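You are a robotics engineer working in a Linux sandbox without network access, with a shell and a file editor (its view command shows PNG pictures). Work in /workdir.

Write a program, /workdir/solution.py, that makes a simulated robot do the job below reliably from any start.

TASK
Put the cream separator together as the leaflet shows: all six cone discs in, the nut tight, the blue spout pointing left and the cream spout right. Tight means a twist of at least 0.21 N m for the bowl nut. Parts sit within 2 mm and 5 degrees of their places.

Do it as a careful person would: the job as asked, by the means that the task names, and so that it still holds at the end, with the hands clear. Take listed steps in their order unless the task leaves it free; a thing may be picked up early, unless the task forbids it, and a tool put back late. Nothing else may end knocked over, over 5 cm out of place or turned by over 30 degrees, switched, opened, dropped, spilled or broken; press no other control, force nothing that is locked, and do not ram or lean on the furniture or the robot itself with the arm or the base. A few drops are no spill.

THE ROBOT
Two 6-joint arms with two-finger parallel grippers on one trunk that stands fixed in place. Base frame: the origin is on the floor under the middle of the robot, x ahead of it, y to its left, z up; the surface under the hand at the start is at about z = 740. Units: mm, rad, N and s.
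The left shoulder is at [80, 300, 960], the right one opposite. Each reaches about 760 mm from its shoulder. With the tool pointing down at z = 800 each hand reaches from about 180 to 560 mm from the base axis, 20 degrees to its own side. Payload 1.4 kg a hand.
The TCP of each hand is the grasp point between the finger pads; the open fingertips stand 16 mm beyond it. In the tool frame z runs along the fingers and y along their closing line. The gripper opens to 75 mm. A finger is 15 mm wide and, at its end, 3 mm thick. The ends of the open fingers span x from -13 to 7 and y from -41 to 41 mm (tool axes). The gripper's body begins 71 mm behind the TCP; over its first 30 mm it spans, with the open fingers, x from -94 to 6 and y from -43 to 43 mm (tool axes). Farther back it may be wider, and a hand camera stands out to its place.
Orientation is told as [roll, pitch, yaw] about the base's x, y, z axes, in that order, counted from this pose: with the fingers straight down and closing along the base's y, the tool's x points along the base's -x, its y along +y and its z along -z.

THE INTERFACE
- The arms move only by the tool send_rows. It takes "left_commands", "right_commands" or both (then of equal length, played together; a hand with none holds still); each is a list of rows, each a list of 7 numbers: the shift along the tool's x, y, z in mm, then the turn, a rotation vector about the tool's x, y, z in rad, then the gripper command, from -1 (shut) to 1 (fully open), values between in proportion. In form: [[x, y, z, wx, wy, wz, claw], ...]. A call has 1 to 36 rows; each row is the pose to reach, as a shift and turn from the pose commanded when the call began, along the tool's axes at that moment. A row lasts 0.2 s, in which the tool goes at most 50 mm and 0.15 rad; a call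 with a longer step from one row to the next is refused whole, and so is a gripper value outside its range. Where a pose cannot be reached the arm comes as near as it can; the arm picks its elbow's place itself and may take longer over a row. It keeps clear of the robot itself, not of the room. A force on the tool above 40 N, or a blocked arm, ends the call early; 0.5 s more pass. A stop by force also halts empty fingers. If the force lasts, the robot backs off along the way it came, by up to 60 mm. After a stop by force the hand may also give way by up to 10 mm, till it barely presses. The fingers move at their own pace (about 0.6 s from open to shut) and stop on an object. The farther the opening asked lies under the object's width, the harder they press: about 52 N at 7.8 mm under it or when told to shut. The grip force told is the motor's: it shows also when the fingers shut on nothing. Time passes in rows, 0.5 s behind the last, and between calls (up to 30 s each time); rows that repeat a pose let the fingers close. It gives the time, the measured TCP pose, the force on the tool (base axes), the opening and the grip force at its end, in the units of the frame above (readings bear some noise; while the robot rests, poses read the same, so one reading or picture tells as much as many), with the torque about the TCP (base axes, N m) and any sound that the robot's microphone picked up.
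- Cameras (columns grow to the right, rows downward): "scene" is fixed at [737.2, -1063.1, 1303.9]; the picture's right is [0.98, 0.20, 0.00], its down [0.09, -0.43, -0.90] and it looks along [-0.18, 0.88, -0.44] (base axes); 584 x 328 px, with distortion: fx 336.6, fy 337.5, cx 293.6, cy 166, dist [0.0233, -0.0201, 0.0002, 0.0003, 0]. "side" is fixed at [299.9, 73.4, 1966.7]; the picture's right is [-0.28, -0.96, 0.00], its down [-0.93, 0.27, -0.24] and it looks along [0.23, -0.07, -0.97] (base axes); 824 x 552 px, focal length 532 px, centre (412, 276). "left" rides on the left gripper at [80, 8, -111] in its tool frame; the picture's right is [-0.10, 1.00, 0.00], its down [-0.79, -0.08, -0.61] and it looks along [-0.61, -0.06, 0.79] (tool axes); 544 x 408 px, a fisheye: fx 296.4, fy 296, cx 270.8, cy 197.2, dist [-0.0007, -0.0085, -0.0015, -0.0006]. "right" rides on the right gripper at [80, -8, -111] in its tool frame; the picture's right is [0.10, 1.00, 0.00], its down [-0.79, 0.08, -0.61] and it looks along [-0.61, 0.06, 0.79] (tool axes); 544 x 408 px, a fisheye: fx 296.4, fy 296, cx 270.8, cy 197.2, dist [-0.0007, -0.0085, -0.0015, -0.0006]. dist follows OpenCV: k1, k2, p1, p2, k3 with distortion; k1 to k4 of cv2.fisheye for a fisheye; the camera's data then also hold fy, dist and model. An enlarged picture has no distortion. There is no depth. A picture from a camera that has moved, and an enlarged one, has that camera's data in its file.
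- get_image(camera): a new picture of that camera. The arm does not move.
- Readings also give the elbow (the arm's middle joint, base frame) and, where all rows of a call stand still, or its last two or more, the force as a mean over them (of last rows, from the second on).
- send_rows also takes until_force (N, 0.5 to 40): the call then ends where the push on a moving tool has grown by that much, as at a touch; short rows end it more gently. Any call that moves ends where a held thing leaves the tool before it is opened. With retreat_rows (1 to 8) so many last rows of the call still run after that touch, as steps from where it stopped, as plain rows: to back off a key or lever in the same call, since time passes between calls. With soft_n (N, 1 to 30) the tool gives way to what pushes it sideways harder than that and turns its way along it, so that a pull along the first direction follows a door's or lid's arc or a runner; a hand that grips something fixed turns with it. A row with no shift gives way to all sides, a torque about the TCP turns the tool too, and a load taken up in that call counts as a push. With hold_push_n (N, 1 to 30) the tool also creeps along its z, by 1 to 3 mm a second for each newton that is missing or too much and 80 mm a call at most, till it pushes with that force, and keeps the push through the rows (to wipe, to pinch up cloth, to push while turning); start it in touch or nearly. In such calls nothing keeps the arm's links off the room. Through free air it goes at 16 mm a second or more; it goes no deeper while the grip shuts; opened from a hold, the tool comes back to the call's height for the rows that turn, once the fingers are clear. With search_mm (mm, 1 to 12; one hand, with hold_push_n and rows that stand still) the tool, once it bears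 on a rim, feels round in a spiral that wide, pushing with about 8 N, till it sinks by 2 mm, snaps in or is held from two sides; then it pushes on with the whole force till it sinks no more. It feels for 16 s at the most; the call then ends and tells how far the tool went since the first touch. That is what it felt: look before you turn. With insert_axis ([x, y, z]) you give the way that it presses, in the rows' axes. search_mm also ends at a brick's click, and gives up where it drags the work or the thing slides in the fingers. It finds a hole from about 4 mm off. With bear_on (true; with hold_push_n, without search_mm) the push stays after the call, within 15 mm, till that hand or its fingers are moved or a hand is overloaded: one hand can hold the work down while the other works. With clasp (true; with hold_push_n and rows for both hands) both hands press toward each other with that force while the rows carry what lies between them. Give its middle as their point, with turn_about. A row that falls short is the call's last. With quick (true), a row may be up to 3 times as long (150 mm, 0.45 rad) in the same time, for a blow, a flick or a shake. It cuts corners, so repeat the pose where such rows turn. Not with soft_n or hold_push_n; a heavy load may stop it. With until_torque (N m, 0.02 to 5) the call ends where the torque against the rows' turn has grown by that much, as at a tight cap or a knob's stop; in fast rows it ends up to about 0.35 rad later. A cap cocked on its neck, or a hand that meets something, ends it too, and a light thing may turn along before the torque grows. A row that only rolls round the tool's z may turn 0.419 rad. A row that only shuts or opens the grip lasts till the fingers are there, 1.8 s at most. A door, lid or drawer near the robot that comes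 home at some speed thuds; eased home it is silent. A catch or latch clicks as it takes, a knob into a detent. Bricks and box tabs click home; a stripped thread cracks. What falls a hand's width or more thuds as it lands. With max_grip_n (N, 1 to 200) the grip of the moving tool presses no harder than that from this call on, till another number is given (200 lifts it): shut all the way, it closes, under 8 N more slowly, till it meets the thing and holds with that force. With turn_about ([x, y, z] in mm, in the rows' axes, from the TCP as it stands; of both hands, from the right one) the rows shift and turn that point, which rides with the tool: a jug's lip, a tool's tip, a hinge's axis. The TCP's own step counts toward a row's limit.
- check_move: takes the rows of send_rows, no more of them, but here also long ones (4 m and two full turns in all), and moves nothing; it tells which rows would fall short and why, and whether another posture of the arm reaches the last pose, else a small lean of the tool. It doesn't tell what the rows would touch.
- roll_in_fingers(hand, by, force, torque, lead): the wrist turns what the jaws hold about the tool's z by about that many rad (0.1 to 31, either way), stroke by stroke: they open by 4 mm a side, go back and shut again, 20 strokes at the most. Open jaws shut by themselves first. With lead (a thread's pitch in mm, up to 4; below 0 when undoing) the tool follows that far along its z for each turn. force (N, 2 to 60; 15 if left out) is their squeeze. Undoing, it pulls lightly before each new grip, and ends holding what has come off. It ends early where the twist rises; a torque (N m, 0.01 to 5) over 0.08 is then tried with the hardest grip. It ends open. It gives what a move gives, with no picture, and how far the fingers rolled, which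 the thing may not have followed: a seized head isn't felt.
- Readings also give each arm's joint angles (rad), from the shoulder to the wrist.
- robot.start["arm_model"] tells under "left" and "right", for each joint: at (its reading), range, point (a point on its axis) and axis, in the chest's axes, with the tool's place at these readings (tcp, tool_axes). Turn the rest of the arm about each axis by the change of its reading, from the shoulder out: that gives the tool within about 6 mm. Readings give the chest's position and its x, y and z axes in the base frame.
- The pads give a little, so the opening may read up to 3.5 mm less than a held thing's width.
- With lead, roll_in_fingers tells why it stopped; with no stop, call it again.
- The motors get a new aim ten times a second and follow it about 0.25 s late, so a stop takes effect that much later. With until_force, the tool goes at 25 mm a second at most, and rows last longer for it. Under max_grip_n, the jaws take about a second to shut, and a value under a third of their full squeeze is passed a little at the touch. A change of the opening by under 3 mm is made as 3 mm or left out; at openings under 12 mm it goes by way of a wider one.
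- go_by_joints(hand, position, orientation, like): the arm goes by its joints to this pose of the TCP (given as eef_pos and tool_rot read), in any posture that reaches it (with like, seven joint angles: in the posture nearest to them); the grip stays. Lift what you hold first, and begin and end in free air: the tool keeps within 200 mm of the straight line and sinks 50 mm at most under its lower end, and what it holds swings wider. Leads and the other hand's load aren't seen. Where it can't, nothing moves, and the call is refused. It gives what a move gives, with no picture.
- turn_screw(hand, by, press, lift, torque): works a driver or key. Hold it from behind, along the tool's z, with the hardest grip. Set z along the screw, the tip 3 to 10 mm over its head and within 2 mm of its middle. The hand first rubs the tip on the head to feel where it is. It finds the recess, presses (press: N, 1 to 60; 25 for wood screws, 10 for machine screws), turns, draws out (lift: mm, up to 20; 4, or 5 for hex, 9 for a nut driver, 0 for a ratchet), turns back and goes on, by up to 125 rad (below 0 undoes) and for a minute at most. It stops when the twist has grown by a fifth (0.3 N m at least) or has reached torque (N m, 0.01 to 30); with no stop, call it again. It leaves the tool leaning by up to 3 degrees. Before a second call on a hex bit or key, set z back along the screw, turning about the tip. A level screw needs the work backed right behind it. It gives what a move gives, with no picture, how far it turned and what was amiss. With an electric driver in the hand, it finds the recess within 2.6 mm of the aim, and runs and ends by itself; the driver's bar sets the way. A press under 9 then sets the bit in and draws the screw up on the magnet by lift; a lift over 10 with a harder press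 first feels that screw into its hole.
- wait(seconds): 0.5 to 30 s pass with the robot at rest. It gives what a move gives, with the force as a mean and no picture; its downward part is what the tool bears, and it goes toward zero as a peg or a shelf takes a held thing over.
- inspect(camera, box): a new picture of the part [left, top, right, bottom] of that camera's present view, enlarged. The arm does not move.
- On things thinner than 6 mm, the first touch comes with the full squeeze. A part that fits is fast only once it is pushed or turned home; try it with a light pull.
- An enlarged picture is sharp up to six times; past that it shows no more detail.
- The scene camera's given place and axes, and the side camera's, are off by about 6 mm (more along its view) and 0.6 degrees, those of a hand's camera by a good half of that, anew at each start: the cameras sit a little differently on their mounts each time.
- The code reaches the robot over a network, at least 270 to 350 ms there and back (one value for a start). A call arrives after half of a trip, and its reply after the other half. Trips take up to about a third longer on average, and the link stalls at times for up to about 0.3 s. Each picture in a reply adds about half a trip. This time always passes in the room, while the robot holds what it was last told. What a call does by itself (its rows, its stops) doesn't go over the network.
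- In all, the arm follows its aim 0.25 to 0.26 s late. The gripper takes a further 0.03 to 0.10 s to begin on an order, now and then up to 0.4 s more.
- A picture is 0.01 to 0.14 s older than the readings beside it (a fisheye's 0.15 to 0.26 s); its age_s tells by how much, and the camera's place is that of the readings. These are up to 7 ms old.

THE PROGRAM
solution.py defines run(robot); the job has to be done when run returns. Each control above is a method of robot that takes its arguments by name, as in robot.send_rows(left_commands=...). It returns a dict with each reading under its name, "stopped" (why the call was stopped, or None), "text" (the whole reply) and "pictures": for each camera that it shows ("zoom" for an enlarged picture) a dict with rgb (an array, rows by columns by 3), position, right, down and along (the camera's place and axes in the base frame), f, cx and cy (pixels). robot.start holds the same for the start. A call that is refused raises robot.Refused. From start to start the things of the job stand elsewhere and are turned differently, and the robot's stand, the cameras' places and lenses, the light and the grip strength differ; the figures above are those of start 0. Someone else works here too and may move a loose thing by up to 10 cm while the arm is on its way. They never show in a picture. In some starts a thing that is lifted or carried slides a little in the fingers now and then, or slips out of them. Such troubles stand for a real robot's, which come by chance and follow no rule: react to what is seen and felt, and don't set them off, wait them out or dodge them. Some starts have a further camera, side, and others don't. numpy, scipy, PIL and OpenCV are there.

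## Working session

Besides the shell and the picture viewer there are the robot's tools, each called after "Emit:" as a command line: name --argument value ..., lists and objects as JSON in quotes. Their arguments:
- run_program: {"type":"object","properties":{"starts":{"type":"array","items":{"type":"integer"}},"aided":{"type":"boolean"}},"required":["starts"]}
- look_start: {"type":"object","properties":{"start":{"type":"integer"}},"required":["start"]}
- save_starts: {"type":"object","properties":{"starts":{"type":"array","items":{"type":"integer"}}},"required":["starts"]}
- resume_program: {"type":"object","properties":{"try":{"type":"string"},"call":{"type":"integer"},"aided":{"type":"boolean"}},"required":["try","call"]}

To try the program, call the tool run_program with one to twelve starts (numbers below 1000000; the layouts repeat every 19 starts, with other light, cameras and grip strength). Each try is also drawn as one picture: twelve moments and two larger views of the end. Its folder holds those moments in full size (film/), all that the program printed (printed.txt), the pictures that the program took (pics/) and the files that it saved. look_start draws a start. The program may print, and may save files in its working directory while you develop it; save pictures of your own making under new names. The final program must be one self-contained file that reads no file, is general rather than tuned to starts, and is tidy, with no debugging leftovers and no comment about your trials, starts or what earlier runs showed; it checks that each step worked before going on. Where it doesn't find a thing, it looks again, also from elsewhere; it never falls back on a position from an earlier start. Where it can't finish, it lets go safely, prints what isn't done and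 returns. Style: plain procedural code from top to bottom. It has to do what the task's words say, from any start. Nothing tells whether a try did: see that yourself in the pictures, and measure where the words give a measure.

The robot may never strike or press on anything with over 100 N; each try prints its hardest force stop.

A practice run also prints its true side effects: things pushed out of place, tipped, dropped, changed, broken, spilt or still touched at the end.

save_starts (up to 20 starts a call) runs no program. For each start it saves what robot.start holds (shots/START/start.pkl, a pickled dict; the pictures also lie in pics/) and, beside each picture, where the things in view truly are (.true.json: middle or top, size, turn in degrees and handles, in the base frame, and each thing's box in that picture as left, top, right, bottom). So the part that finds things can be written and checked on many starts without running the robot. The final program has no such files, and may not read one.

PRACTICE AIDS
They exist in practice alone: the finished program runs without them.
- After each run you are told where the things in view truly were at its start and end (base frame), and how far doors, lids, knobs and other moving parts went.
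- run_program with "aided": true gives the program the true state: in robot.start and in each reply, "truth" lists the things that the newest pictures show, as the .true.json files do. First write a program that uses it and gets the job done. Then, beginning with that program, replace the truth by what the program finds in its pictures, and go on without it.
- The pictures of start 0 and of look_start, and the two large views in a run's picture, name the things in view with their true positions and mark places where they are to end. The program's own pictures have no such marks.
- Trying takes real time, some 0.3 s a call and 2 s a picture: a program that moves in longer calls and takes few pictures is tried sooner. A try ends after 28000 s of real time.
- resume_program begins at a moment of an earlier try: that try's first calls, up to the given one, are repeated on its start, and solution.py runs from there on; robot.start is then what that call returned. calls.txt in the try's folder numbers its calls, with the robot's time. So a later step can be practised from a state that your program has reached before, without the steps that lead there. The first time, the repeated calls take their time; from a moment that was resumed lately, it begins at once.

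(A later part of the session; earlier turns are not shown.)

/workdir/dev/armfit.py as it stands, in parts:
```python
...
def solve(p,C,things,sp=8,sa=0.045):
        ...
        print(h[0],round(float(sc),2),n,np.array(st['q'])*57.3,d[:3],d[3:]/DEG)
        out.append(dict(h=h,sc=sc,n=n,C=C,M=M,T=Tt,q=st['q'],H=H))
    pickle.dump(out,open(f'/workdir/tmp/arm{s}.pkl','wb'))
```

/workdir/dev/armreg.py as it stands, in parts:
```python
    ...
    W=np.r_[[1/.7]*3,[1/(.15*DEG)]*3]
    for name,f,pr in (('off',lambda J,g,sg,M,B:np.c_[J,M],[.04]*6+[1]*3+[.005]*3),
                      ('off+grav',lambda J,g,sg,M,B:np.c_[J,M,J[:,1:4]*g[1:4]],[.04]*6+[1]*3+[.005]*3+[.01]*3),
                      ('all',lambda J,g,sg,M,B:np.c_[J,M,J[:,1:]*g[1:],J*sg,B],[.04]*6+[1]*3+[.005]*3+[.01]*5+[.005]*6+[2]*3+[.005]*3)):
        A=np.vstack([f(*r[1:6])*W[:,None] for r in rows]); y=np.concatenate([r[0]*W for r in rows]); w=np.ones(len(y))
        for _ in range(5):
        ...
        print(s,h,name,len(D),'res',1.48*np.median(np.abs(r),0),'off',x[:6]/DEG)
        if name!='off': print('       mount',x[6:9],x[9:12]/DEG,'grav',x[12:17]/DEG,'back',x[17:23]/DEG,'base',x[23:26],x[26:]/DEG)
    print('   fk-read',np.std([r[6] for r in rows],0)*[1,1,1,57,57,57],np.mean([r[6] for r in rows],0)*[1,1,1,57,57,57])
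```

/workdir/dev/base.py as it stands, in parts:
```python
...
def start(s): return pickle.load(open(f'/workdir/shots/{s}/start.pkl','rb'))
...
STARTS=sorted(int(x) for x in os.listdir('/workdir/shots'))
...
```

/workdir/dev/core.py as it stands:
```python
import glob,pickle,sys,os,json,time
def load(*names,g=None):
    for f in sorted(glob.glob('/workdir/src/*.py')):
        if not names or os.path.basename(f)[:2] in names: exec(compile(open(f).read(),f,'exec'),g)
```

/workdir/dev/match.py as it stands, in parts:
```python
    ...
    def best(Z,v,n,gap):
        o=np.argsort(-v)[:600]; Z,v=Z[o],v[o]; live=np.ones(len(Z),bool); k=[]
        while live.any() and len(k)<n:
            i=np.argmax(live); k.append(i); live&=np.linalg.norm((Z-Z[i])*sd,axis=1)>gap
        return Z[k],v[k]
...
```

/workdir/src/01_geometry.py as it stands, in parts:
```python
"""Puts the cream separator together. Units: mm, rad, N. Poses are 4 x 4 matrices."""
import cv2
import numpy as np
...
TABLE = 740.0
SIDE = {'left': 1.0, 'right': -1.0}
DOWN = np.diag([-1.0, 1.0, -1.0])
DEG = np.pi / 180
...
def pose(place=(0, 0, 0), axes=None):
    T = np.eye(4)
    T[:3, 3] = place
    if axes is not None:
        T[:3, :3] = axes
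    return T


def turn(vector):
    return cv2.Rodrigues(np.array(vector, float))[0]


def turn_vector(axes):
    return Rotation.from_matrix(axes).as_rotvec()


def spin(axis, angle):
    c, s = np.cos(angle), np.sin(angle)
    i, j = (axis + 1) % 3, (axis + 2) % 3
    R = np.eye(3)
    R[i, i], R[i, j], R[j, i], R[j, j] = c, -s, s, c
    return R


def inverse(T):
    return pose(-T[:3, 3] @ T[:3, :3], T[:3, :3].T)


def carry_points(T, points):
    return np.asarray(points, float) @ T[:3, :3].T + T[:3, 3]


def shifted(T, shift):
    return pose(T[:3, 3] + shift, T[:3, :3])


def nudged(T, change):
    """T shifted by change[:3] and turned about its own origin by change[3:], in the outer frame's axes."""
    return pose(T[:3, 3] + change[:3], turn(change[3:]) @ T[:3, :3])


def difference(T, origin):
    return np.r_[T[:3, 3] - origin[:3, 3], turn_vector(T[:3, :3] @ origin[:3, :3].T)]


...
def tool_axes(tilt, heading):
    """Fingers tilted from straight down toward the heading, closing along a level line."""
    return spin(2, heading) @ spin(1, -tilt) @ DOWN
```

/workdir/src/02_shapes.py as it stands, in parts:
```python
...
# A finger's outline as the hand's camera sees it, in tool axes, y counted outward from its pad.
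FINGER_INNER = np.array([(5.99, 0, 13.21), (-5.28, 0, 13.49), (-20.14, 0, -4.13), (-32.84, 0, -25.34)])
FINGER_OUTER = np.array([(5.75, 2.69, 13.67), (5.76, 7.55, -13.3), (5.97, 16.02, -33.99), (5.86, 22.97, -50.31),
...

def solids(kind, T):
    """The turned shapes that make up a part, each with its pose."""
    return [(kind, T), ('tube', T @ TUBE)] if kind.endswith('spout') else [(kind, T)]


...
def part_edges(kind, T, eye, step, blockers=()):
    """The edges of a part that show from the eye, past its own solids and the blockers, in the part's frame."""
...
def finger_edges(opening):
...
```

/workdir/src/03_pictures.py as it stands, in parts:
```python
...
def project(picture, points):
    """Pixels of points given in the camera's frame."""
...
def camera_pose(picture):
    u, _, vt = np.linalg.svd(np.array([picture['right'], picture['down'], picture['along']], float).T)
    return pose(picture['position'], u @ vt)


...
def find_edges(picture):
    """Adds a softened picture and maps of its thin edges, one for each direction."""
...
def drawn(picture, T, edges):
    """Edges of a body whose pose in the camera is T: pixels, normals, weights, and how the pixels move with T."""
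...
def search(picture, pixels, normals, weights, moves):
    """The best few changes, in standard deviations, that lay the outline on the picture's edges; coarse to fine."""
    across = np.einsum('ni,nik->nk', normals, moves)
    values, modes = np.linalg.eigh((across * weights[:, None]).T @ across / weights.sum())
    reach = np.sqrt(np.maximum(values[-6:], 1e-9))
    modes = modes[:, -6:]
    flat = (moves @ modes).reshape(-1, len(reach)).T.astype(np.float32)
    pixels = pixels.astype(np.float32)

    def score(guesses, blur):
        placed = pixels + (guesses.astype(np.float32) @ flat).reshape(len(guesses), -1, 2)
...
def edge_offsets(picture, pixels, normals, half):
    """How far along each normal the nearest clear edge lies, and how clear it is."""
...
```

```bash
cd /workdir/dev; sed -i "s/^        out.append(dict(h=h/        p.clear(); out.append(dict(h=h/" armfit.py; OMP_NUM_THREADS=1 python armfit.py 2 > /tmp/o2; python - <<'E'
s=open('armreg.py').read()
a=s.index("    for name,f,pr in"); b=s.index("        A=np.vstack")
s=s[:a]+"""    for name,f,pr in (('nog',lambda J,g,sg,M,B:np.c_[J,M,0*J[:,1:]*g[1:],J*sg,B],[.04]*6+[1]*3+[.005]*3+[.01]*5+[.005]+[1e-6]*5+[2]*3+[.01]*3),
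                      ('all',lambda J,g,sg,M,B:np.c_[J,M,J[:,1:]*g[1:],J*sg,B],[.04]*6+[1]*3+[.005]*3+[.01]*5+[.005]+[1e-6]*5+[2]*3+[.01]*3)):
"""+s[b:]
s=s.replace("if name!='off': print","if name=='nog': print").replace("    print('   fk-read'","    0 and print('   fk-read'")
open('armreg.py','w').write(s)
E
python armreg.py; python - <<'E'
from core import *; load('01','02','03',g=globals())
L=pickle.load(open('/workdir/runs/009_start0/log.pkl','rb'))
np.set_printoptions(suppress=True,precision=3)
for a,b in ((0,1),(6,7),(10,11)): print(difference(camera_pose(L[a]),camera_pose(L[b])),{k:v for k,v in L[b].items() if k in('f','fy','cx','cy','model','dist')},L[b]['rgb'].shape)
print(L[0].keys())
E
```

```text
0 left nog 35 res [0.51 0.86 0.81 0.1  0.24 0.2 ] off [ 0.14  0.71  0.02 -2.05  0.07  3.45]
       mount [ 1.94 -0.96 -2.44] [ 0.1  -0.28  0.11] grav [0. 0. 0. 0. 0.] back [-0.13  0.   -0.    0.   -0.   -0.  ] base [-8.13 -2.69  1.16] [ 0.34 -0.82  0.01]
0 left all 35 res [0.47 0.9  1.06 0.11 0.15 0.14] off [ 0.11  0.31  0.25 -1.98  0.09  3.45]
0 right nog 35 res [0.45 0.66 0.47 0.1  0.15 0.1 ] off [0.8  0.7  0.09 0.35 2.85 1.93]
       mount [ 0.65 -0.08 -0.84] [0.03 0.18 0.04] grav [0. 0. 0. 0. 0.] back [-0.11 -0.   -0.    0.    0.   -0.  ] base [ 0.75  2.05 -3.67] [ 0.06 -1.24  0.05]
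0 right all 35 res [0.54 0.61 0.42 0.1  0.1  0.08] off [ 0.81  0.51 -0.08  0.4   2.86  1.91]
4 left nog 35 res [0.57 0.67 0.79 0.15 0.17 0.16] off [-0.12  0.86 -0.13  0.51 -0.26 -2.53]
       mount [ 1.75 -0.01 -0.54] [ 0.12 -0.38 -0.04] grav [0. 0. 0. 0. 0.] back [-0.11 -0.   -0.    0.   -0.   -0.  ] base [1.95 2.27 0.27] [ 0.26 -0.58 -0.01]
4 left all 35 res [0.51 0.65 0.81 0.15 0.17 0.12] off [-0.12  0.72 -0.35  0.57 -0.25 -2.52]
4 right nog 35 res [0.41 0.6  0.53 0.08 0.12 0.08] off [-0.37  0.68 -0.22 -1.5  -1.57  0.13]
       mount [ 0.9  -0.21 -0.93] [ 0.17 -0.11  0.  ] grav [0. 0. 0. 0. 0.] back [-0.08  0.   -0.    0.    0.   -0.  ] base [-8.07 -0.77 -1.66] [-0.14 -0.88 -0.02]
4 right all 35 res [0.41 0.69 0.65 0.12 0.08 0.08] off [-0.33  0.33 -0.79 -1.43 -1.5   0.17]
9 left nog 35 res [0.6  0.55 0.69 0.11 0.11 0.12] off [-0.64  0.25  0.26 -2.95 -1.7   0.76]
       mount [ 1.01  0.83 -0.21] [-0.3  -0.03 -0.04] grav [0. 0. 0. 0. 0.] back [-0.12  0.    0.   -0.   -0.   -0.  ] base [-10.67  -1.73   0.85] [ 0.18 -0.66 -0.04]
9 left all 35 res [0.71 0.55 0.6  0.06 0.12 0.11] off [-0.66 -0.11  0.54 -2.92 -1.7   0.79]
9 right nog 35 res [0.49 0.62 0.38 0.07 0.06 0.12] off [ 0.23  0.47 -0.23 -0.21  0.67  2.81]
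       mount [ 0.65  0.63 -0.41] [-0.05  0.01  0.  ] grav [0. 0. 0. 0. 0.] back [-0.12 -0.    0.   -0.   -0.   -0.  ] base [-2.99 -1.92 -2.96] [ 0.01 -0.56  0.01]
9 right all 35 res [0.55 0.65 0.35 0.08 0.07 0.1 ] off [ 0.23  0.49 -0.51 -0.19  0.66  2.79]
[ 0.  0.  0. -0. -0.  0.] {'f': 1100.0, 'cx': 320.7, 'cy': 652.9} (544, 544, 3)
[ 0.  0.  0.  0. -0. -0.] {'f': 505.9, 'cx': 297.0, 'cy': 469.1} (544, 544, 3)
[ 0.1  0.   0.   0.  -0.  -0. ] {'f': 1474.1, 'cx': 329.1, 'cy': 786.1} (544, 544, 3)
dict_keys(['position', 'right', 'down', 'along', 'f', 'cx', 'cy', 'fy', 'dist', 'model', 'age_s', 'rgb', 'cam', 'tag', 'state', 'truth'])
```

```bash
cd /workdir/src; sed -i 's/^import cv2$/from types import SimpleNamespace\n\nimport cv2/' 01_geometry.py; cat > 04_arm.py <<'E'
# ---------------------------------------------------------------- the arms' geometry

UPPER_ARM, FOREARM, FOREARM_BEND = 264.0, np.hypot(60, 245), np.arctan2(-60, 245)
WRIST_TO_TCP = np.array([44, 0, 166.3])
JOINT_LOW = np.array([-2.5, -1.53, 0.04, -1.53, -1.53, -2.05])
JOINT_HIGH = np.array([2.5, 2.05, 3.05, 1.53, 1.53, 2.05])


def shoulder(hand):
    return np.array([60, 300 * SIDE[hand], 960])


def forward(joints):
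    """The tool's pose, counted from the shoulder."""
    heading, lift, elbow, pitch, yaw, roll = joints
    swing = spin(2, heading)
    wrist = spin(1, lift + elbow + pitch)
    place = [20, 0, 0] + spin(1, lift)[:, 2] * UPPER_ARM + spin(1, lift + elbow) @ [-60, 0, 245] + wrist[:, 2] * 74
    axes = swing @ wrist @ spin(0, yaw) @ spin(2, roll)
    return pose(swing @ place + axes @ WRIST_TO_TCP, axes)


def backward(T):
    """The joints for a tool pose counted from the shoulder, and how far the arm could still stretch."""
    wrist = carry_points(T, -WRIST_TO_TCP)
    heading = np.arctan2(wrist[1], wrist[0])
    M = spin(2, -heading) @ T[:3, :3]
    pitch = np.arctan2(M[0, 2], M[2, 2]) % (2 * np.pi)
    out, up = np.hypot(*wrist[:2]) - 20 - 74 * np.sin(pitch), wrist[2] - 74 * np.cos(pitch)
    span = np.hypot(out, up)
    bend = np.arccos(np.clip((span ** 2 - UPPER_ARM ** 2 - FOREARM ** 2) / (2 * UPPER_ARM * FOREARM), -1, 1))
    lift = np.arctan2(out, up) - np.arctan2(FOREARM * np.sin(bend), UPPER_ARM + FOREARM * np.cos(bend))
    elbow = bend - FOREARM_BEND
    joints = [heading, lift, elbow, pitch - lift - elbow, -np.arcsin(np.clip(M[1, 2], -1, 1)),
              np.arctan2(M[1, 0], M[1, 1])]
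    return np.array(joints), UPPER_ARM + FOREARM - span


E
cat > 05_belief.py <<'E'
# ---------------------------------------------------------------- what is believed
# One Kalman filter holds all that is uncertain, six numbers to a slot: each arm's joint offsets, the seat of its
# shoulder and of its camera, its play at the last few pictures, and the pose of each part.

SLOTS, PLAY_SLOTS = 56, 12
world = SimpleNamespace()


def new_slot():
    world.used += 1
    return world.used - 1


def reset_slot(slot, spread, axes=np.eye(6)):
    span = slice(6 * slot, 6 * slot + 6)
    world.mean[slot] = 0
    world.cov[span] = world.cov[:, span] = 0
    world.cov[span, span] = axes @ np.diag(np.square(spread)) @ axes.T
    return slot


def spread_of(across, up, lean, yaw=0.0):
    return [across, across, up, lean * DEG, lean * DEG, yaw * DEG]


def start_belief(robot):
    world.robot, world.used, world.parts, world.arms = robot, 0, {}, {}
    world.mean, world.cov = np.zeros((SLOTS, 6)), np.zeros((6 * SLOTS, 6 * SLOTS))
    for hand in SIDE:
        world.arms[hand] = SimpleNamespace(
            offsets=reset_slot(new_slot(), np.array([0.7, 0.8, 0.8, 2, 2, 2.5]) * DEG),
            seat=reset_slot(new_slot(), spread_of(5, 3, 0.8)), lens=new_slot(),
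            plays=[new_slot() for _ in range(PLAY_SLOTS)], moved=True, grip=1.0)
    note(robot.start)
    for hand, arm in world.arms.items():
        arm.mount = inverse(arm.read) @ camera_pose(robot.start['pictures'][hand])
        reset_slot(arm.lens, [2, 2, 4.5, 0.3 * DEG, 0.3 * DEG, 0.3 * DEG], np.kron(np.eye(2), arm.mount[:3, :3]))


def note(reply):
    """Keeps the readings of a reply."""
    for hand, arm in world.arms.items():
        axes = Rotation.from_euler('xyz', reply[hand + '_tool_rot']).as_matrix() @ DOWN
        arm.read = pose(reply[hand + '_eef_pos'], axes)
        arm.joints = backward(shifted(arm.read, -shoulder(hand)))[0]
        arm.opening, arm.force = reply[hand + '_grip_width'], np.array(reply[hand + '_ft_force'])
        arm.torque = np.array(reply[hand + '_ft_torque'])
    return reply


def stance():
    return {hand: (arm.joints, arm.plays[0]) for hand, arm in world.arms.items()}


def tool_pose(hand, then=None):
    """Where the tool truly is (or was, in an earlier stance)."""
    arm, (joints, play) = world.arms[hand], (then or stance())[hand]
    seat = nudged(pose(shoulder(hand)), world.mean[arm.seat])
    return nudged(seat @ forward(joints + world.mean[arm.offsets]), world.mean[play])


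def joints_for(hand, T):
    """What the joints read when the tool is truly at T, and how far the arm could still stretch."""
    arm = world.arms[hand]
    seat = nudged(pose(shoulder(hand)), world.mean[arm.seat])
    joints, slack = backward(inverse(seat) @ nudged(T, -world.mean[arm.plays[0]]))
    return joints - world.mean[arm.offsets], slack


def lens_pose(hand):
    arm = world.arms[hand]
    return nudged(arm.mount, world.mean[arm.lens])


def eye_pose(picture):
    return tool_pose(picture['hand'], picture['stance']) @ lens_pose(picture['hand'])


def believe(name, kind, on, T, spread):
    """From now on the part is at T on the bench (None), in a hand or on another part."""
    slot = world.parts[name].slot if name in world.parts else new_slot()
    axes = np.kron(np.eye(2), T[:3, :3] if on in SIDE else np.eye(3))
    world.parts[name] = SimpleNamespace(kind=kind, on=on, T=T, slot=reset_slot(slot, spread, axes))


def local_pose(name):
    part = world.parts[name]
    return nudged(part.T, world.mean[part.slot])


def part_pose(name, then=None):
    on = world.parts[name].on
    return (np.eye(4) if on is None else tool_pose(on, then) if on in SIDE else part_pose(on, then)) @ local_pose(name)


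def slots_of(name, then):
    if name is None:
        return set()
    if name in SIDE:
        return {world.arms[name].offsets, world.arms[name].seat, then[name][1]}
    return {world.parts[name].slot} | slots_of(world.parts[name].on, then)


def linearise(predict, slots):
    """A predicted pose, its covariance with the whole state, and its own."""
    T, slope = predict(), np.zeros((6, 6 * SLOTS))
    for slot in slots:
        for k in range(6):
            world.mean[slot, k] += 1e-5
            slope[:, 6 * slot + k] = difference(predict(), T) / 1e-5
            world.mean[slot, k] -= 1e-5
    shared = world.cov @ slope.T
    return T, shared, slope @ shared


def learn(shared, prior, change, information):
    """Takes in that a predicted pose is better off by `change`, known with that information."""
    gain = np.linalg.solve(prior, shared.T).T
    world.mean += (gain @ change).reshape(-1, 6)
    world.cov -= gain @ (prior - np.linalg.inv(np.linalg.inv(prior) + information)) @ gain.T


E
cat > 06_seeing.py <<'E'
# ---------------------------------------------------------------- seeing

def take_picture(hand, box=None):
    arm = world.arms[hand]
    if arm.moved:
        arm.plays, arm.moved = arm.plays[-1:] + arm.plays[:-1], False
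        reset_slot(arm.plays[0], spread_of(1.2, 1, 0.17, 0.17))
    if box is None:
        picture = dict(note(world.robot.get_image(camera=hand))['pictures'][hand])
    else:
        picture = dict(note(world.robot.inspect(camera=hand, box=[int(v) for v in box]))['pictures']['zoom'])
    picture.update(hand=hand, stance=stance(), opening=arm.opening)
    return picture


def mask_hand(picture, fingers=True):
    """Marks the pixels that the hand's own body, and its fingers, leave free."""
    rows, columns = picture['rgb'].shape[:2]
    free = np.zeros((rows, columns), np.uint8)
    free[2:-2, 2:-2] = 1
    shapes = [np.array([(9, -130, -60), (9, 130, -60), (60, 130, -100), (60, -130, -100)], float)]
    if fingers:
        finger = np.vstack([FINGER_OUTER[::-1], FINGER_INNER, [(-58, 0, -62), (7, 0, -66)]])
        shapes += [(finger + [0, picture['opening'] / 2, 0]) * [1, sign, 1] for sign in (1, -1)]
    for corners in shapes:
        line = np.vstack([np.linspace(a, b, 12) for a, b in zip(corners, np.roll(corners, -1, 0))])
        pixels = project(picture, carry_points(inverse(lens_pose(picture['hand'])), line))
        cv2.fillPoly(free, [np.round(np.clip(pixels, -20000, 20000)).astype(np.int32)], 0)
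    if picture.get('model') == 'fisheye':
        y, x = np.mgrid[:rows, :columns]
        free[np.hypot(x - picture['cx'], y - picture['cy']) > 1.04 * picture['f']] = 0
    margin = 2 * int(2.5 + picture['f'] / 200) + 1
    picture['free'] = cv2.erode(free, np.ones((margin, margin), np.uint8)) > 0
    find_edges(picture)
    return picture


def refine(picture, T, expected, prior, edges):
    """Slides a pose onto the nearest edges: the pose, the information in them, and the share of them that fit."""
    stiffness = np.linalg.inv(prior)
    for half in (5, 4, 3, 3):
        pixels, normals, weights, moves = drawn(picture, T, edges)
        if len(pixels) < 12:
            return T, np.zeros((6, 6)), 0.0
        offsets, clear = edge_offsets(picture, pixels, normals, half)
        across, step = np.einsum('ni,nik->nk', normals, moves), np.zeros(6)
        for _ in range(4):
            trust = weights * clear / (1 + ((offsets - across @ step) / (half / 5)) ** 2)
            trust *= min(1, 40 / weights.sum()) / 0.35 ** 2
            information = (across * trust[:, None]).T @ across
            step = np.linalg.solve(information + stiffness,
                                   across.T @ (trust * offsets) - stiffness @ difference(T, expected))
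        T = nudged(T, step)
    fitting = np.minimum(1, 1.5 * clear) * np.exp(-0.5 * ((offsets - across @ step) / 0.9) ** 2)
    return T, information, fitting @ weights / (weights.sum() + 3)


def match(picture, expected, prior, edges_at):
    """The pose near the expected one (both in the camera's frame) that fits the picture best."""
    root = np.linalg.cholesky(prior)
    pixels, normals, weights, moves = drawn(picture, expected, edges_at(expected, 7))
    if len(pixels) < 10:
        return expected, np.zeros((6, 6)), 0.0
    results = []
    for change in search(picture, pixels, normals, weights, moves @ root):
        T = nudged(expected, root @ change)
        results.append(refine(picture, T, expected, prior, edges_at(T, 3.5)))
    return max(results, key=lambda r: r[2] - 0.004 * np.sum(np.linalg.solve(root, difference(r[0], expected)) ** 2))


def blockers_of(name, picture):
    """The solids of other parts that may stand between the camera and this one."""
    eye = eye_pose(picture)[:3, 3]
    sight = carry_points(part_pose(name, picture['stance']), [0, 0, HEIGHT[world.parts[name].kind] / 2]) - eye
    found = []
    for other, part in world.parts.items():
        T = part_pose(other, picture['stance'])
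        offset = T[:3, 3] - eye
        along = np.clip(offset @ sight / (sight @ sight), 0, 1)
        size = RADIUS[world.parts[name].kind] + RADIUS[part.kind] + HEIGHT[part.kind] + 75 * part.kind.endswith('spout')
        if other != name and np.linalg.norm(offset - along * sight) < size + 20:
            found += solids(part.kind, T)
    return found


def observe(picture, name, need=0.5):
    """Looks for a part near its believed place and, if enough of its outline is there, learns from it."""
    if 'free' not in picture:
        mask_hand(picture)
    hand, then, kind = picture['hand'], picture['stance'], world.parts[name].kind
    expected, shared, prior = linearise(lambda: inverse(eye_pose(picture)) @ part_pose(name, then),
                                        slots_of(name, then) | slots_of(hand, then) | {world.arms[hand].lens})
    sight = np.r_[expected[:3, 3], 0, 0, 0]
    prior = prior + np.diag(np.square([0.1] * 3 + [0.25 * DEG] * 3)) + np.outer(sight, sight) * 0.003 ** 2
    back = inverse(eye_pose(picture))
    blockers = [(shape, back @ T) for shape, T in blockers_of(name, picture)]

    def edges_at(T, pixels):
        return part_edges(kind, T, np.zeros(3), pixels * np.linalg.norm(T[:3, 3]) / picture['f'], blockers)

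    T, information, fit = match(picture, expected, prior, edges_at)
    if fit >= need:
        learn(shared, prior, difference(T, expected), information)
    report(picture, name, T, fit, need, edges_at(T, 5), difference(T, expected))
    return fit >= need


def observe_fingers(picture):
    """Finds the fingers in a picture, which tells how the camera sits on the hand."""
    hand, picture = picture['hand'], mask_hand(dict(picture), fingers=False)
    expected, shared, prior = linearise(lambda: inverse(lens_pose(hand)), [world.arms[hand].lens])
    prior = prior + np.diag(np.square([0.15] * 3 + [0.1 * DEG] * 3))
    edges = finger_edges(picture['opening'])
    T, information, fit = match(picture, expected, prior, lambda *_: edges)
    if fit >= 0.45:
        learn(shared, prior, difference(T, expected), information)
    report(picture, 'fingers', T, fit, 0.45, edges, difference(T, expected))
    return fit >= 0.45


def zoom_box(hand, names, margin=12):
    """The square of the hand camera's view that holds these parts."""
    picture = world.robot.start['pictures'][hand]
    back = inverse(tool_pose(hand) @ lens_pose(hand))
    angle = np.arange(12) * np.pi / 6
    pixels = []
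    for name in names:
        for shape, T in solids(world.parts[name].kind, back @ part_pose(name)):
            for r, z, weight in SECTION[shape]:
                if weight and (shape != 'base' or z > 100):
                    pixels.append(project(picture, carry_points(T, np.c_[r * np.cos(angle), r * np.sin(angle),
                                                                         np.full(12, z)])))
    pixels = np.clip(np.vstack(pixels), 0, [544, 300])
    low, high = pixels.min(0), pixels.max(0)
    half = np.clip((high - low).max() / 2 + margin, 55, 200)
    middle = np.clip((low + high) / 2, half, [544 - half, 408 - half])
    return np.r_[middle - half, middle + half]


E
cat > 07_moving.py <<'E'
# ---------------------------------------------------------------- moving

def send(hand, poses, grip=None, **options):
    """Sends tool poses, as they are to read, in one call."""
    arm = world.arms[hand]
    arm.grip = arm.grip if grip is None else float(np.clip(grip / 37.5 - 1, -1, 1))
    steps = [inverse(arm.read) @ T for T in poses]
    rows = [[*map(float, T[:3, 3]), *map(float, turn_vector(T[:3, :3])), arm.grip] for T in steps]
    arm.moved = True
    return note(world.robot.send_rows(**{hand + '_commands': rows}, **options))


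def reading_for(hand, T):
    return shifted(forward(joints_for(hand, T)[0]), shoulder(hand))


def between(start, end, step, swing=0.13):
    change = difference(end, start)
    count = int(np.ceil(max(np.linalg.norm(change[:3]) / step, np.linalg.norm(change[3:]) / swing, 1e-6)))
    return [nudged(start, change * k / count) for k in range(1, count + 1)]


def move(hand, *stops, step=40, grip=None, **options):
    """Takes the tool through true poses along straight lines. Tells whether it went all the way."""
    path = [tool_pose(hand)]
    for stop in stops:
        path += between(path[-1], stop, step)
    path = [reading_for(hand, T) for T in path[1:]]
    for first in range(0, len(path), 35):
        piece = path[first:first + 35]
        if send(hand, piece + piece[-1:], grip, **options)['stopped']:
            return False
    return True


def settle(hand, T, within=0.7, tries=3):
    """Makes up for sag and friction till the tool reads as it should."""
    for _ in range(tries):
        error = difference(T, tool_pose(hand))
        if np.linalg.norm(error[:3]) < within and np.linalg.norm(error[3:]) < 0.7 * DEG:
            break
        move(hand, T, step=10)


def set_grip(hand, opening, force=200):
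    arm = world.arms[hand]
    send(hand, [arm.read] * (6 if force < 200 else 3), opening, max_grip_n=force)
    return arm.opening


E
cd ../dev; cat > dbg.py <<'E'
# ---- development aids (never part of the final program)
import pickle, time
NAME={'sealing ring':'ring','cone disc':'disc','bowl hood':'hood','bowl nut':'nut','float chamber':'chamber','milk can':'can'}
DBG=SimpleNamespace(n=0,save=True,quiet=False)
np.set_printoptions(suppress=True,precision=1,linewidth=170)
def true_things(tr):
    out=[]
    for t in tr:
        k=NAME.get(t['name'],t['name'])
        if k not in SECTION: continue
        y=t['yaw']*DEG; c=np.array(t['centre'][:2])
        if k.endswith('spout'): c=c-37*np.array([np.cos(y),np.sin(y)])
        out.append([k,pose([*c,t['foot_top_z'][0]],spin(2,y)),t])
    return out
def report(picture,name,T,fit,need,edges,d):
    DBG.n+=1
    if not DBG.quiet:
        W=eye_pose(picture)@T
        print('   see#%d'%DBG.n,picture['hand'][0],'z' if picture.get('model') is None else 'w',name,'fit %.2f'%fit,'OK' if fit>=need else 'NO','at',W[:3,3],'axis',W[:2,2]/DEG,'inno',d[:3],'dist %.0f'%np.linalg.norm(T[:3,3]))
    if DBG.save:
        im=(255*(picture['rgb']/255.)**0.7).astype(np.uint8)
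        for u in drawn(picture,T,edges)[0]: cv2.circle(im,(int(u[0]*8),int(u[1]*8)),6,(0,255,0) if fit>=need else (255,0,0),-1,cv2.LINE_AA,3)
        im=np.ascontiguousarray(im[::-1,::-1]); cv2.putText(im,'%d %s %.2f'%(DBG.n,name,fit),(4,16),0,0.55,(255,255,0),1)
        cv2.imwrite('see_%03d.jpg'%DBG.n,im[...,::-1],[1,85])
def tell(hand,what=''):
    a=world.arms[hand]; T=tool_pose(hand)
    print(what,hand[0],'tcp',T[:3,3],'open %.1f'%a.opening,'F',a.force,'M',np.round(a.torque*100))
def truth_now(hand,*kinds):
    r=world.robot.get_image(camera='side')
    for k,T,t in true_things(r['truth']):
        if k in kinds and np.linalg.norm(T[:2,3]-tool_pose(hand)[:2,3])<150: print('   TRUE',k,T[:3,3],'top',t['foot_top_z'][1],'tilt',t['tilt'],'yaw',t['yaw'])
def snap(tag,cam='scene',X=None,half=25):
    p=world.robot.start['pictures'][cam]; c=project(p,carry_points(inverse(camera_pose(p)),np.array(X,float)))
    im=world.robot.inspect(camera=cam,box=[int(c[0]-half),int(c[1]-half),int(c[0]+half),int(c[1]+half)])['pictures']['zoom']['rgb']
    cv2.imwrite('snap_%s.jpg'%tag,(255*(im/255.)**0.7).astype(np.uint8)[...,::-1])
def seed_truth(robot,base=None):
    n=0
    for k,T,t in true_things(robot.start['truth']):
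        name=k
        if k=='disc': n+=1; name='disc %d'%n
        believe(name,k,None,T,spread_of(1,0.5,0.3,1))
    if base is not None: believe('base','base',None,pose([*base,TABLE]),spread_of(4,0.5,0.2))
E
cat > mk.sh <<'E'
#!/bin/bash
cd /workdir
cat src/0*.py dev/dbg.py "$@" > solution.py
E
cat > calib.py <<'E'
from core import *; load(g=globals()); exec(open('dbg.py').read())
from base import start,STARTS
DBG.save=False; DBG.quiet=True
out=[]
for s in STARTS:
    st=start(s); start_belief(SimpleNamespace(start=st))
    for h in SIDE:
        p=dict(st['pictures'][h]); p.update(hand=h,stance=stance(),opening=75)
        ok=observe_fingers(p); out.append([ok,SIDE[h],*world.mean[world.arms[h].lens]])
o=np.array(out); np.set_printoptions(precision=2); print(o[:,0].mean())
for sd in (1,-1):
    q=o[(o[:,0]>0)&(o[:,1]==sd),2:]*[1,1,1,57,57,57]; print(np.median(q,0),q.mean(0),q.std(0))
print(np.cov(o[o[:,0]>0,2:5].T))
E
time OMP_NUM_THREADS=1 python calib.py
```

```text
1.0
[-0.45  0.04 -1.16 -0.04 -0.08  0.07] [-0.66  0.26 -1.23 -0.03 -0.07  0.08] [2.85 2.14 3.03 0.17 0.18 0.17]
[-0.31 -0.63 -1.71 -0.2  -0.06 -0.01] [-0.71 -0.35 -1.5  -0.19 -0.06 -0.01] [3.14 1.91 3.04 0.18 0.16 0.16]
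[[ 9.06  0.53 -5.  ]
 [ 0.53  4.23  0.15]
 [-5.    0.15  9.3 ]]
real	0m17.440s
user	0m15.603s
sys	0m1.913s
```

```bash
cd /workdir; python - <<'E'
s=open('src/02_shapes.py').read()
a=s.index("FINGER_INNER = "); b=s.index("\n\n\ndef solids")
s=s[:a]+"""FINGER_INNER = np.array([(6.7, 0, 14.6), (-4.6, 0, 14.9), (-19.5, 0, -2.8), (-32.2, 0, -24)])
FINGER_OUTER = np.array([(6.4, 2.7, 15), (6.4, 7.55, -11.9), (6.6, 16, -32.6), (6.5, 23, -48.9), (10.1, 22.7, -58.9)])"""+s[b:]
open('src/02_shapes.py','w').write(s)
E
cat > dev/x0.py <<'E'
def begin(robot,base,hands=('right',)):
    start_belief(robot); seed_truth(robot,base); DBG.save=False
    for h in hands:
        p=dict(robot.start['pictures'][h]); p.update(hand=h,stance=stance(),opening=75); observe_fingers(p)
        for tilt,hd,y in ((10,-25,280),(35,-15,280)):
            move(h,pose([340,y*SIDE[h],1080],tool_axes(tilt*DEG,hd*DEG*SIDE[h])))
            p=take_picture(h); observe_fingers(p); DBG.quiet=True
            print([n for n in ['base','can','cream spout','milk spout','chamber','hood','float','disc 1','disc 3','disc 5'] if observe(p,n)]); DBG.quiet=False
        print(h,world.mean[world.arms[h].offsets]/DEG,world.mean[world.arms[h].lens][:3])
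    DBG.save=True
def grasp_pose(P,tilt,heading,height,side=0,pad=(1,0,10)):
    R=tool_axes(tilt,heading); return pose(P[:3,3]+spin(2,heading)@[0,side,height]-R@pad,R)
def up(T,z): return shifted(T,[0,0,z])
def hold(h,name,spread=(1.5,1.5,3)):
    believe(name,world.parts[name].kind,h,inverse(tool_pose(h))@part_pose(name),spread_of(*spread))
def look(h,*names,wide=False,need=0.4):
    p=take_picture(h,None if wide else zoom_box(h,names)); return [observe(p,n,need) for n in names]
def pick(h,name,tilt,heading,height,side=0,pad=(1,0,10),opening=75,force=15,clear=45,near=14):
    G=lambda:grasp_pose(part_pose(name),tilt*DEG,heading*DEG,height,side,pad)
    T=tool_pose(h); z=max(T[2,3],G()[2,3]+90)
    move(h,up(T,z-T[2,3]),up(G(),z-G()[2,3]),up(G(),clear),grip=opening); look(h,name,wide=True)
    move(h,up(G(),near),step=20); look(h,name)
    move(h,G(),step=10); settle(h,G()); tell(h,'at grasp'); print('   err',difference(tool_pose(h),G())*[1,1,1,57,57,57]); look(h,name)
    set_grip(h,0,force); tell(h,'gripped'); hold(h,name)
    move(h,up(tool_pose(h),35),step=10); tell(h,'lifted'); look(h,name); truth_now(h,world.parts[name].kind)
def tool_for(h,name,place,heading=None,tilt=None):
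    """tool pose that puts the held part upright at place"""
    L=local_pose(name); ax=L[:3,2]; t=np.arccos(-ax[2]) if tilt is None else tilt*DEG
    R=tool_axes(t,heading*DEG)
    if tilt is None: a=R@ax; R=turn(np.cross(a,[0,0,1]))@R
    return pose(np.array(place)-R@L[:3,3],R)
def axis(z): return carry_points(part_pose('base'),[0,0,z])
def hover(h,name,heading,z,tilt=None):
    G=lambda:tool_for(h,name,axis(z),heading,tilt)
    T=tool_pose(h); move(h,up(T,G()[2,3]+15-T[2,3]),up(G(),15),G(),step=30)
    look(h,'base',name,wide=True); move(h,G(),step=10); settle(h,G()); look(h,'base',name); settle(h,G(),0.5); tell(h,'hover'); truth_now(h,world.parts[name].kind); print('   believed',part_pose(name)[:3,3],axis(0))
def lower(h,name,heading,z,tilt=None,step=6,**kw):
    move(h,tool_for(h,name,axis(z),heading,tilt),step=step,**kw); tell(h,'lowered to %.0f is %.1f'%(z,part_pose(name)[2,3]-TABLE))
def release(h,name,opening,z,rise=40):
    set_grip(h,opening); believe(name,world.parts[name].kind,'base',pose([0,0,z]),spread_of(1,3,2)); truth_now(h,world.parts[name].kind)
    move(h,up(tool_pose(h),rise),step=15); look(h,'base',name)
E
cat > dev/x1.py <<'E'
def run(robot):
    begin(robot,(597,-104)); h='right'
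    for name,hd in (('disc 3',47),('disc 2',53)):
        pick(h,name,40,hd,0.7)
        hover(h,name,20,195)
        for z in (165,140,122): lower(h,name,20,z)
        look(h,'base',name); release(h,name,75,113)
        move(h,up(tool_pose(h),60))
E
dev/mk.sh dev/x0.py dev/x1.py
```

```text
(no output)
```

Emit:
run_program --starts '[0]' --aided true

```text
start 0: the program crashed; ended at 3 s after 2 calls; force stops 0; side effects: none; picture: runs/011_start0/film.png
truly, at the start (base frame, mm): sealing ring middle [395.0, 323.0, 762.0], turned -91.0 degrees; cone disc middle [394.0, 235.0, 769.0], turned -91.0 degrees; cone disc middle [393.0, 147.0, 769.0], turned -91.0 degrees; cone disc middle [392.0, 59.0, 769.0], turned -91.0 degrees; cone disc middle [485.0, 322.0, 769.0], turned -91.0 degrees; cone disc middle [484.0, 234.0, 769.0], turned -91.0 degrees; cone disc middle [483.0, 146.0, 769.0], turned -91.0 degrees; necked disc middle [482.0, 58.0, 778.0], turned -91.0 degrees; bowl hood middle [479.0, -68.0, 773.0], turned -83.0 degrees; milk spout middle [646.0, 53.0, 770.0], turned 117.0 degrees; cream spout middle [436.0, -312.0, 761.0], turned -96.0 degrees; float chamber middle [648.0, -283.0, 768.0], turned 103.0 degrees; float middle [526.0, -559.0, 752.0], turned -35.0 degrees; milk can middle [707.0, -496.0, 783.0], turned -154.0 degrees; bowl nut middle [395.0, -79.0, 746.0], turned -22.0 degrees; peg board middle [439.0, 191.0, 760.0], turned -91.0 degrees
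truly, at the end (base frame, mm): sealing ring middle [395.0, 323.0, 762.0], turned -91.0 degrees; cone disc middle [394.0, 235.0, 769.0], turned -91.0 degrees; cone disc middle [393.0, 147.0, 769.0], turned -91.0 degrees; cone disc middle [392.0, 59.0, 769.0], turned -91.0 degrees; cone disc middle [485.0, 322.0, 769.0], turned -91.0 degrees; cone disc middle [484.0, 234.0, 769.0], turned -91.0 degrees; cone disc middle [483.0, 146.0, 769.0], turned -91.0 degrees; necked disc middle [482.0, 58.0, 778.0], turned -91.0 degrees; bowl hood middle [479.0, -68.0, 773.0], turned -83.0 degrees; milk spout middle [646.0, 53.0, 770.0], turned 117.0 degrees; cream spout middle [436.0, -312.0, 761.0], turned -96.0 degrees; float chamber middle [648.0, -283.0, 768.0], turned 103.0 degrees; float middle [526.0, -559.0, 752.0], turned -35.0 degrees; milk can middle [707.0, -496.0, 783.0], turned -154.0 degrees; bowl nut middle [395.0, -79.0, 746.0], turned -22.0 degrees; peg board middle [439.0, 191.0, 760.0], turned -91.0 degrees
   see#1 r w fingers fit 0.92 OK at [ 396.9 -299.   883.8] axis [0.  0.7] inno [ 0.1 -0.3  1.3] dist 139
Traceback (most recent call last):
  File "solution.py", line 778, in run
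    begin(robot,(597,-104)); h='right'
    ~~~~~^^^^^^^^^^^^^^^^^^
  File "solution.py", line 742, in begin
    p=take_picture(h); observe_fingers(p); DBG.quiet=True
  File "solution.py", line 513, in take_picture
    picture = dict(note(world.robot.get_image(camera=hand))['pictures'][hand])
                   ~~~~^^^^^^^^^^^^^^^^^^^^^^^^^^^^^^^^^^^^
  File "solution.py", line 425, in note
    axes = Rotation.from_euler('xyz', reply[hand + '_tool_rot']).as_matrix() @ DOWN
                                      ~~~~~^^^^^^^^^^^^^^^^^^^^
KeyError: 'left_tool_rot'
```

```bash
cd /workdir; python - <<'E'
s=open('src/06_seeing.py').read()
s=s.replace("dict(note(world.robot.get_image(camera=hand))['pictures'][hand])","world.robot.get_image(camera=hand)['pictures'][hand]")
s=s.replace("dict(note(world.robot.inspect(camera=hand, box=[int(v) for v in box]))['pictures']['zoom'])","world.robot.inspect(camera=hand, box=[int(v) for v in box])['pictures']['zoom']")
s=s.replace("""    picture.update(hand=hand, stance=stance(), opening=arm.opening)
    return picture""","""    note_pose(hand, camera_pose(picture) @ inverse(arm.mount))
    return dict(picture, hand=hand, stance=stance(), opening=arm.opening)""")
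open('src/06_seeing.py','w').write(s)
s=open('src/05_belief.py').read()
s=s.replace('''def note(reply):''','''def note_pose(hand, read):
    world.arms[hand].read = read
    world.arms[hand].joints = backward(shifted(read, -shoulder(hand)))[0]


def note(reply):''')
s=s.replace("""        arm.read = pose(reply[hand + '_eef_pos'], axes)
        arm.joints = backward(shifted(arm.read, -shoulder(hand)))[0]
""","""        note_pose(hand, pose(reply[hand + '_eef_pos'], axes))
""")
open('src/05_belief.py','w').write(s)
E
dev/mk.sh dev/x0.py dev/x1.py
```

```text
(no output)
```

Emit:
run_program --starts '[0]' --aided true

```text
start 0: the program ran to its end; ended at 98 s after 69 calls; force stops 0; side effects: none; picture: runs/012_start0/film.png
truly, at the start (base frame, mm): sealing ring middle [395.0, 323.0, 762.0], turned -91.0 degrees; cone disc middle [394.0, 235.0, 769.0], turned -91.0 degrees; cone disc middle [393.0, 147.0, 769.0], turned -91.0 degrees; cone disc middle [392.0, 59.0, 769.0], turned -91.0 degrees; cone disc middle [485.0, 322.0, 769.0], turned -91.0 degrees; cone disc middle [484.0, 234.0, 769.0], turned -91.0 degrees; cone disc middle [483.0, 146.0, 769.0], turned -91.0 degrees; necked disc middle [482.0, 58.0, 778.0], turned -91.0 degrees; bowl hood middle [479.0, -68.0, 773.0], turned -83.0 degrees; milk spout middle [646.0, 53.0, 770.0], turned 117.0 degrees; cream spout middle [436.0, -312.0, 761.0], turned -96.0 degrees; float chamber middle [648.0, -283.0, 768.0], turned 103.0 degrees; float middle [526.0, -559.0, 752.0], turned -35.0 degrees; milk can middle [707.0, -496.0, 783.0], turned -154.0 degrees; bowl nut middle [395.0, -79.0, 746.0], turned -22.0 degrees; peg board middle [439.0, 191.0, 760.0], turned -91.0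 degrees
truly, at the end (base frame, mm): sealing ring middle [395.0, 323.0, 762.0], turned -91.0 degrees; cone disc middle [394.0, 235.0, 769.0], turned -91.0 degrees; cone disc middle [595.0, -100.0, 867.0], turned -126.0 degrees; cone disc middle [595.0, -100.0, 863.0], turned -118.0 degrees; cone disc middle [485.0, 322.0, 769.0], turned -91.0 degrees; cone disc middle [484.0, 234.0, 769.0], turned -91.0 degrees; cone disc middle [483.0, 146.0, 769.0], turned -91.0 degrees; necked disc middle [482.0, 58.0, 778.0], turned -91.0 degrees; bowl hood middle [479.0, -68.0, 773.0], turned -83.0 degrees; milk spout middle [646.0, 53.0, 770.0], turned 117.0 degrees; cream spout middle [436.0, -312.0, 761.0], turned -96.0 degrees; float chamber middle [648.0, -283.0, 768.0], turned 103.0 degrees; float middle [526.0, -559.0, 752.0], turned -35.0 degrees; milk can middle [707.0, -496.0, 783.0], turned -154.0 degrees; bowl nut middle [395.0, -79.0, 746.0], turned -22.0 degrees; peg board middle [438.0, 191.0, 760.0], turned -91.0 degrees
truly, parts that move: separator crank turns from 0 (shut) to 360 (open) degrees: -0 at the start, -0 to -0 on the way, -0 at the end
3 fit 0.84 OK at [ 593.7 -100.5  855. ] axis [-0.6 -0.1] inno [-0.2  1.3 -1.2] dist 164
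   see#36 r w disc 2 fit 0.74 OK at [392.7 147.8 759.7] axis [-0.1  0. ] inno [ 2.  -0.9  1.4] dist 172
   see#37 r z disc 2 fit 0.83 OK at [392.4 147.9 759.8] axis [-0.1 -0.2] inno [1.9 0.2 0.4] dist 151
at grasp r tcp [388.6 143.6 768.1] open 74.9 F [-1.2 -2.1  0.4] M [ 8. -3.  0.]
   err [-0.4  0.2 -0.7  0.1 -0.  -0.1]
   see#38 r z disc 2 fit 0.80 OK at [392.3 148.  759.8] axis [-0.1 -0.2] inno [0.5 0.  0.4] dist 147
gripped r tcp [388.7 143.8 769.3] open 58.2 F [-0.7 -0.7  1.3] M [-2.  5. -1.]
lifted r tcp [387.  141.4 795.6] open 58.2 F [-4.3 -4.3 -0.4] M [ 6. -3. -3.]
   see#39 r z disc 2 fit 0.88 OK at [389.1 147.3 786.5] axis [ 2.3 -1.1] inno [ 0.7 -0.1  0.4] dist 147
   TRUE disc [394. 235. 760.] top 778.0 tilt 0 yaw -91.0
   TRUE disc [391. 146. 785.] top 806.0 tilt 3 yaw -93.0
   TRUE disc [484. 234. 760.] top 778.0 tilt 0 yaw -91.0
   TRUE disc [483. 146. 760.] top 778.0 tilt 0 yaw -91.0
   see#40 r w base fit 0.73 OK at [ 594.5 -100.6  740.7] axis [0.1 0.1] inno [-1.4 -0.2 -0.4] dist 283
   see#41 r w disc 2 fit 0.64 OK at [594.2 -96.5 943.4] axis [-0.3 -0.8] inno [-0.1 -0.3  0.8] dist 148
   see#42 r z base fit 0.89 OK at [ 594.3 -100.7  741.1] axis [-0.2 -0.1] inno [-1.2  1.6  0.2] dist 277
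   see#43 r z disc 2 fit 0.84 OK at [ 593.8 -100.9  934.3] axis [ 0.4 -0. ] inno [0.1 0.1 0.2] dist 148
hover r tcp [ 588.4 -102.4  946. ] open 58.2 F [7.7 3.3 2.4] M [0. 8. 2.]
   TRUE disc [ 596. -100.  935.] top 954.0 tilt 1 yaw -126.0
   TRUE disc [ 595. -100.  854.] top 872.0 tilt 0 yaw -118.0
   believed [ 594.4 -100.4  936.1] [ 594.5 -100.6  740.7]
lowered to 165 is 172.2 r tcp [ 589.1 -102.3  922.1] open 58.2 F [3.5 1.8 3. ] M [ 2. -4.  2.]
lowered to 140 is 136.4 r tcp [ 588.2 -103.8  886.4] open 58.2 F [-10.1  -3.2  -0.8] M [ 3. -8. -8.]
lowered to 122 is 124.1 r tcp [ 588.6 -102.2  874.1] open 58.2 F [2.1 0.3 1.3] M [-1.  5.  1.]
   see#44 r z base fit 0.83 OK at [ 594.4 -100.7  740.9] axis [-0.2 -0. ] inno [0.2 1.2 0.1] dist 220
   see#45 r z disc 2 fit 0.83 OK at [ 594.6 -100.5  864.7] axis [ 0.4 -0. ] inno [-0.  0. -0.] dist 148
   TRUE disc [ 595. -100.  858.] top 876.0 tilt 0 yaw -126.0
   TRUE disc [ 595. -100.  854.] top 872.0 tilt 0 yaw -118.0
   see#46 r z base fit 0.79 OK at [ 594.3 -100.7  741. ] axis [-0.2 -0. ] inno [-0.1  1.3 -0. ] dist 245
   see#47 r z disc 2 fit 0.89 OK at [ 594.3 -100.3  854.1] axis [ 0.7 -0.1] inno [0.2 0.4 0. ] dist 165
```

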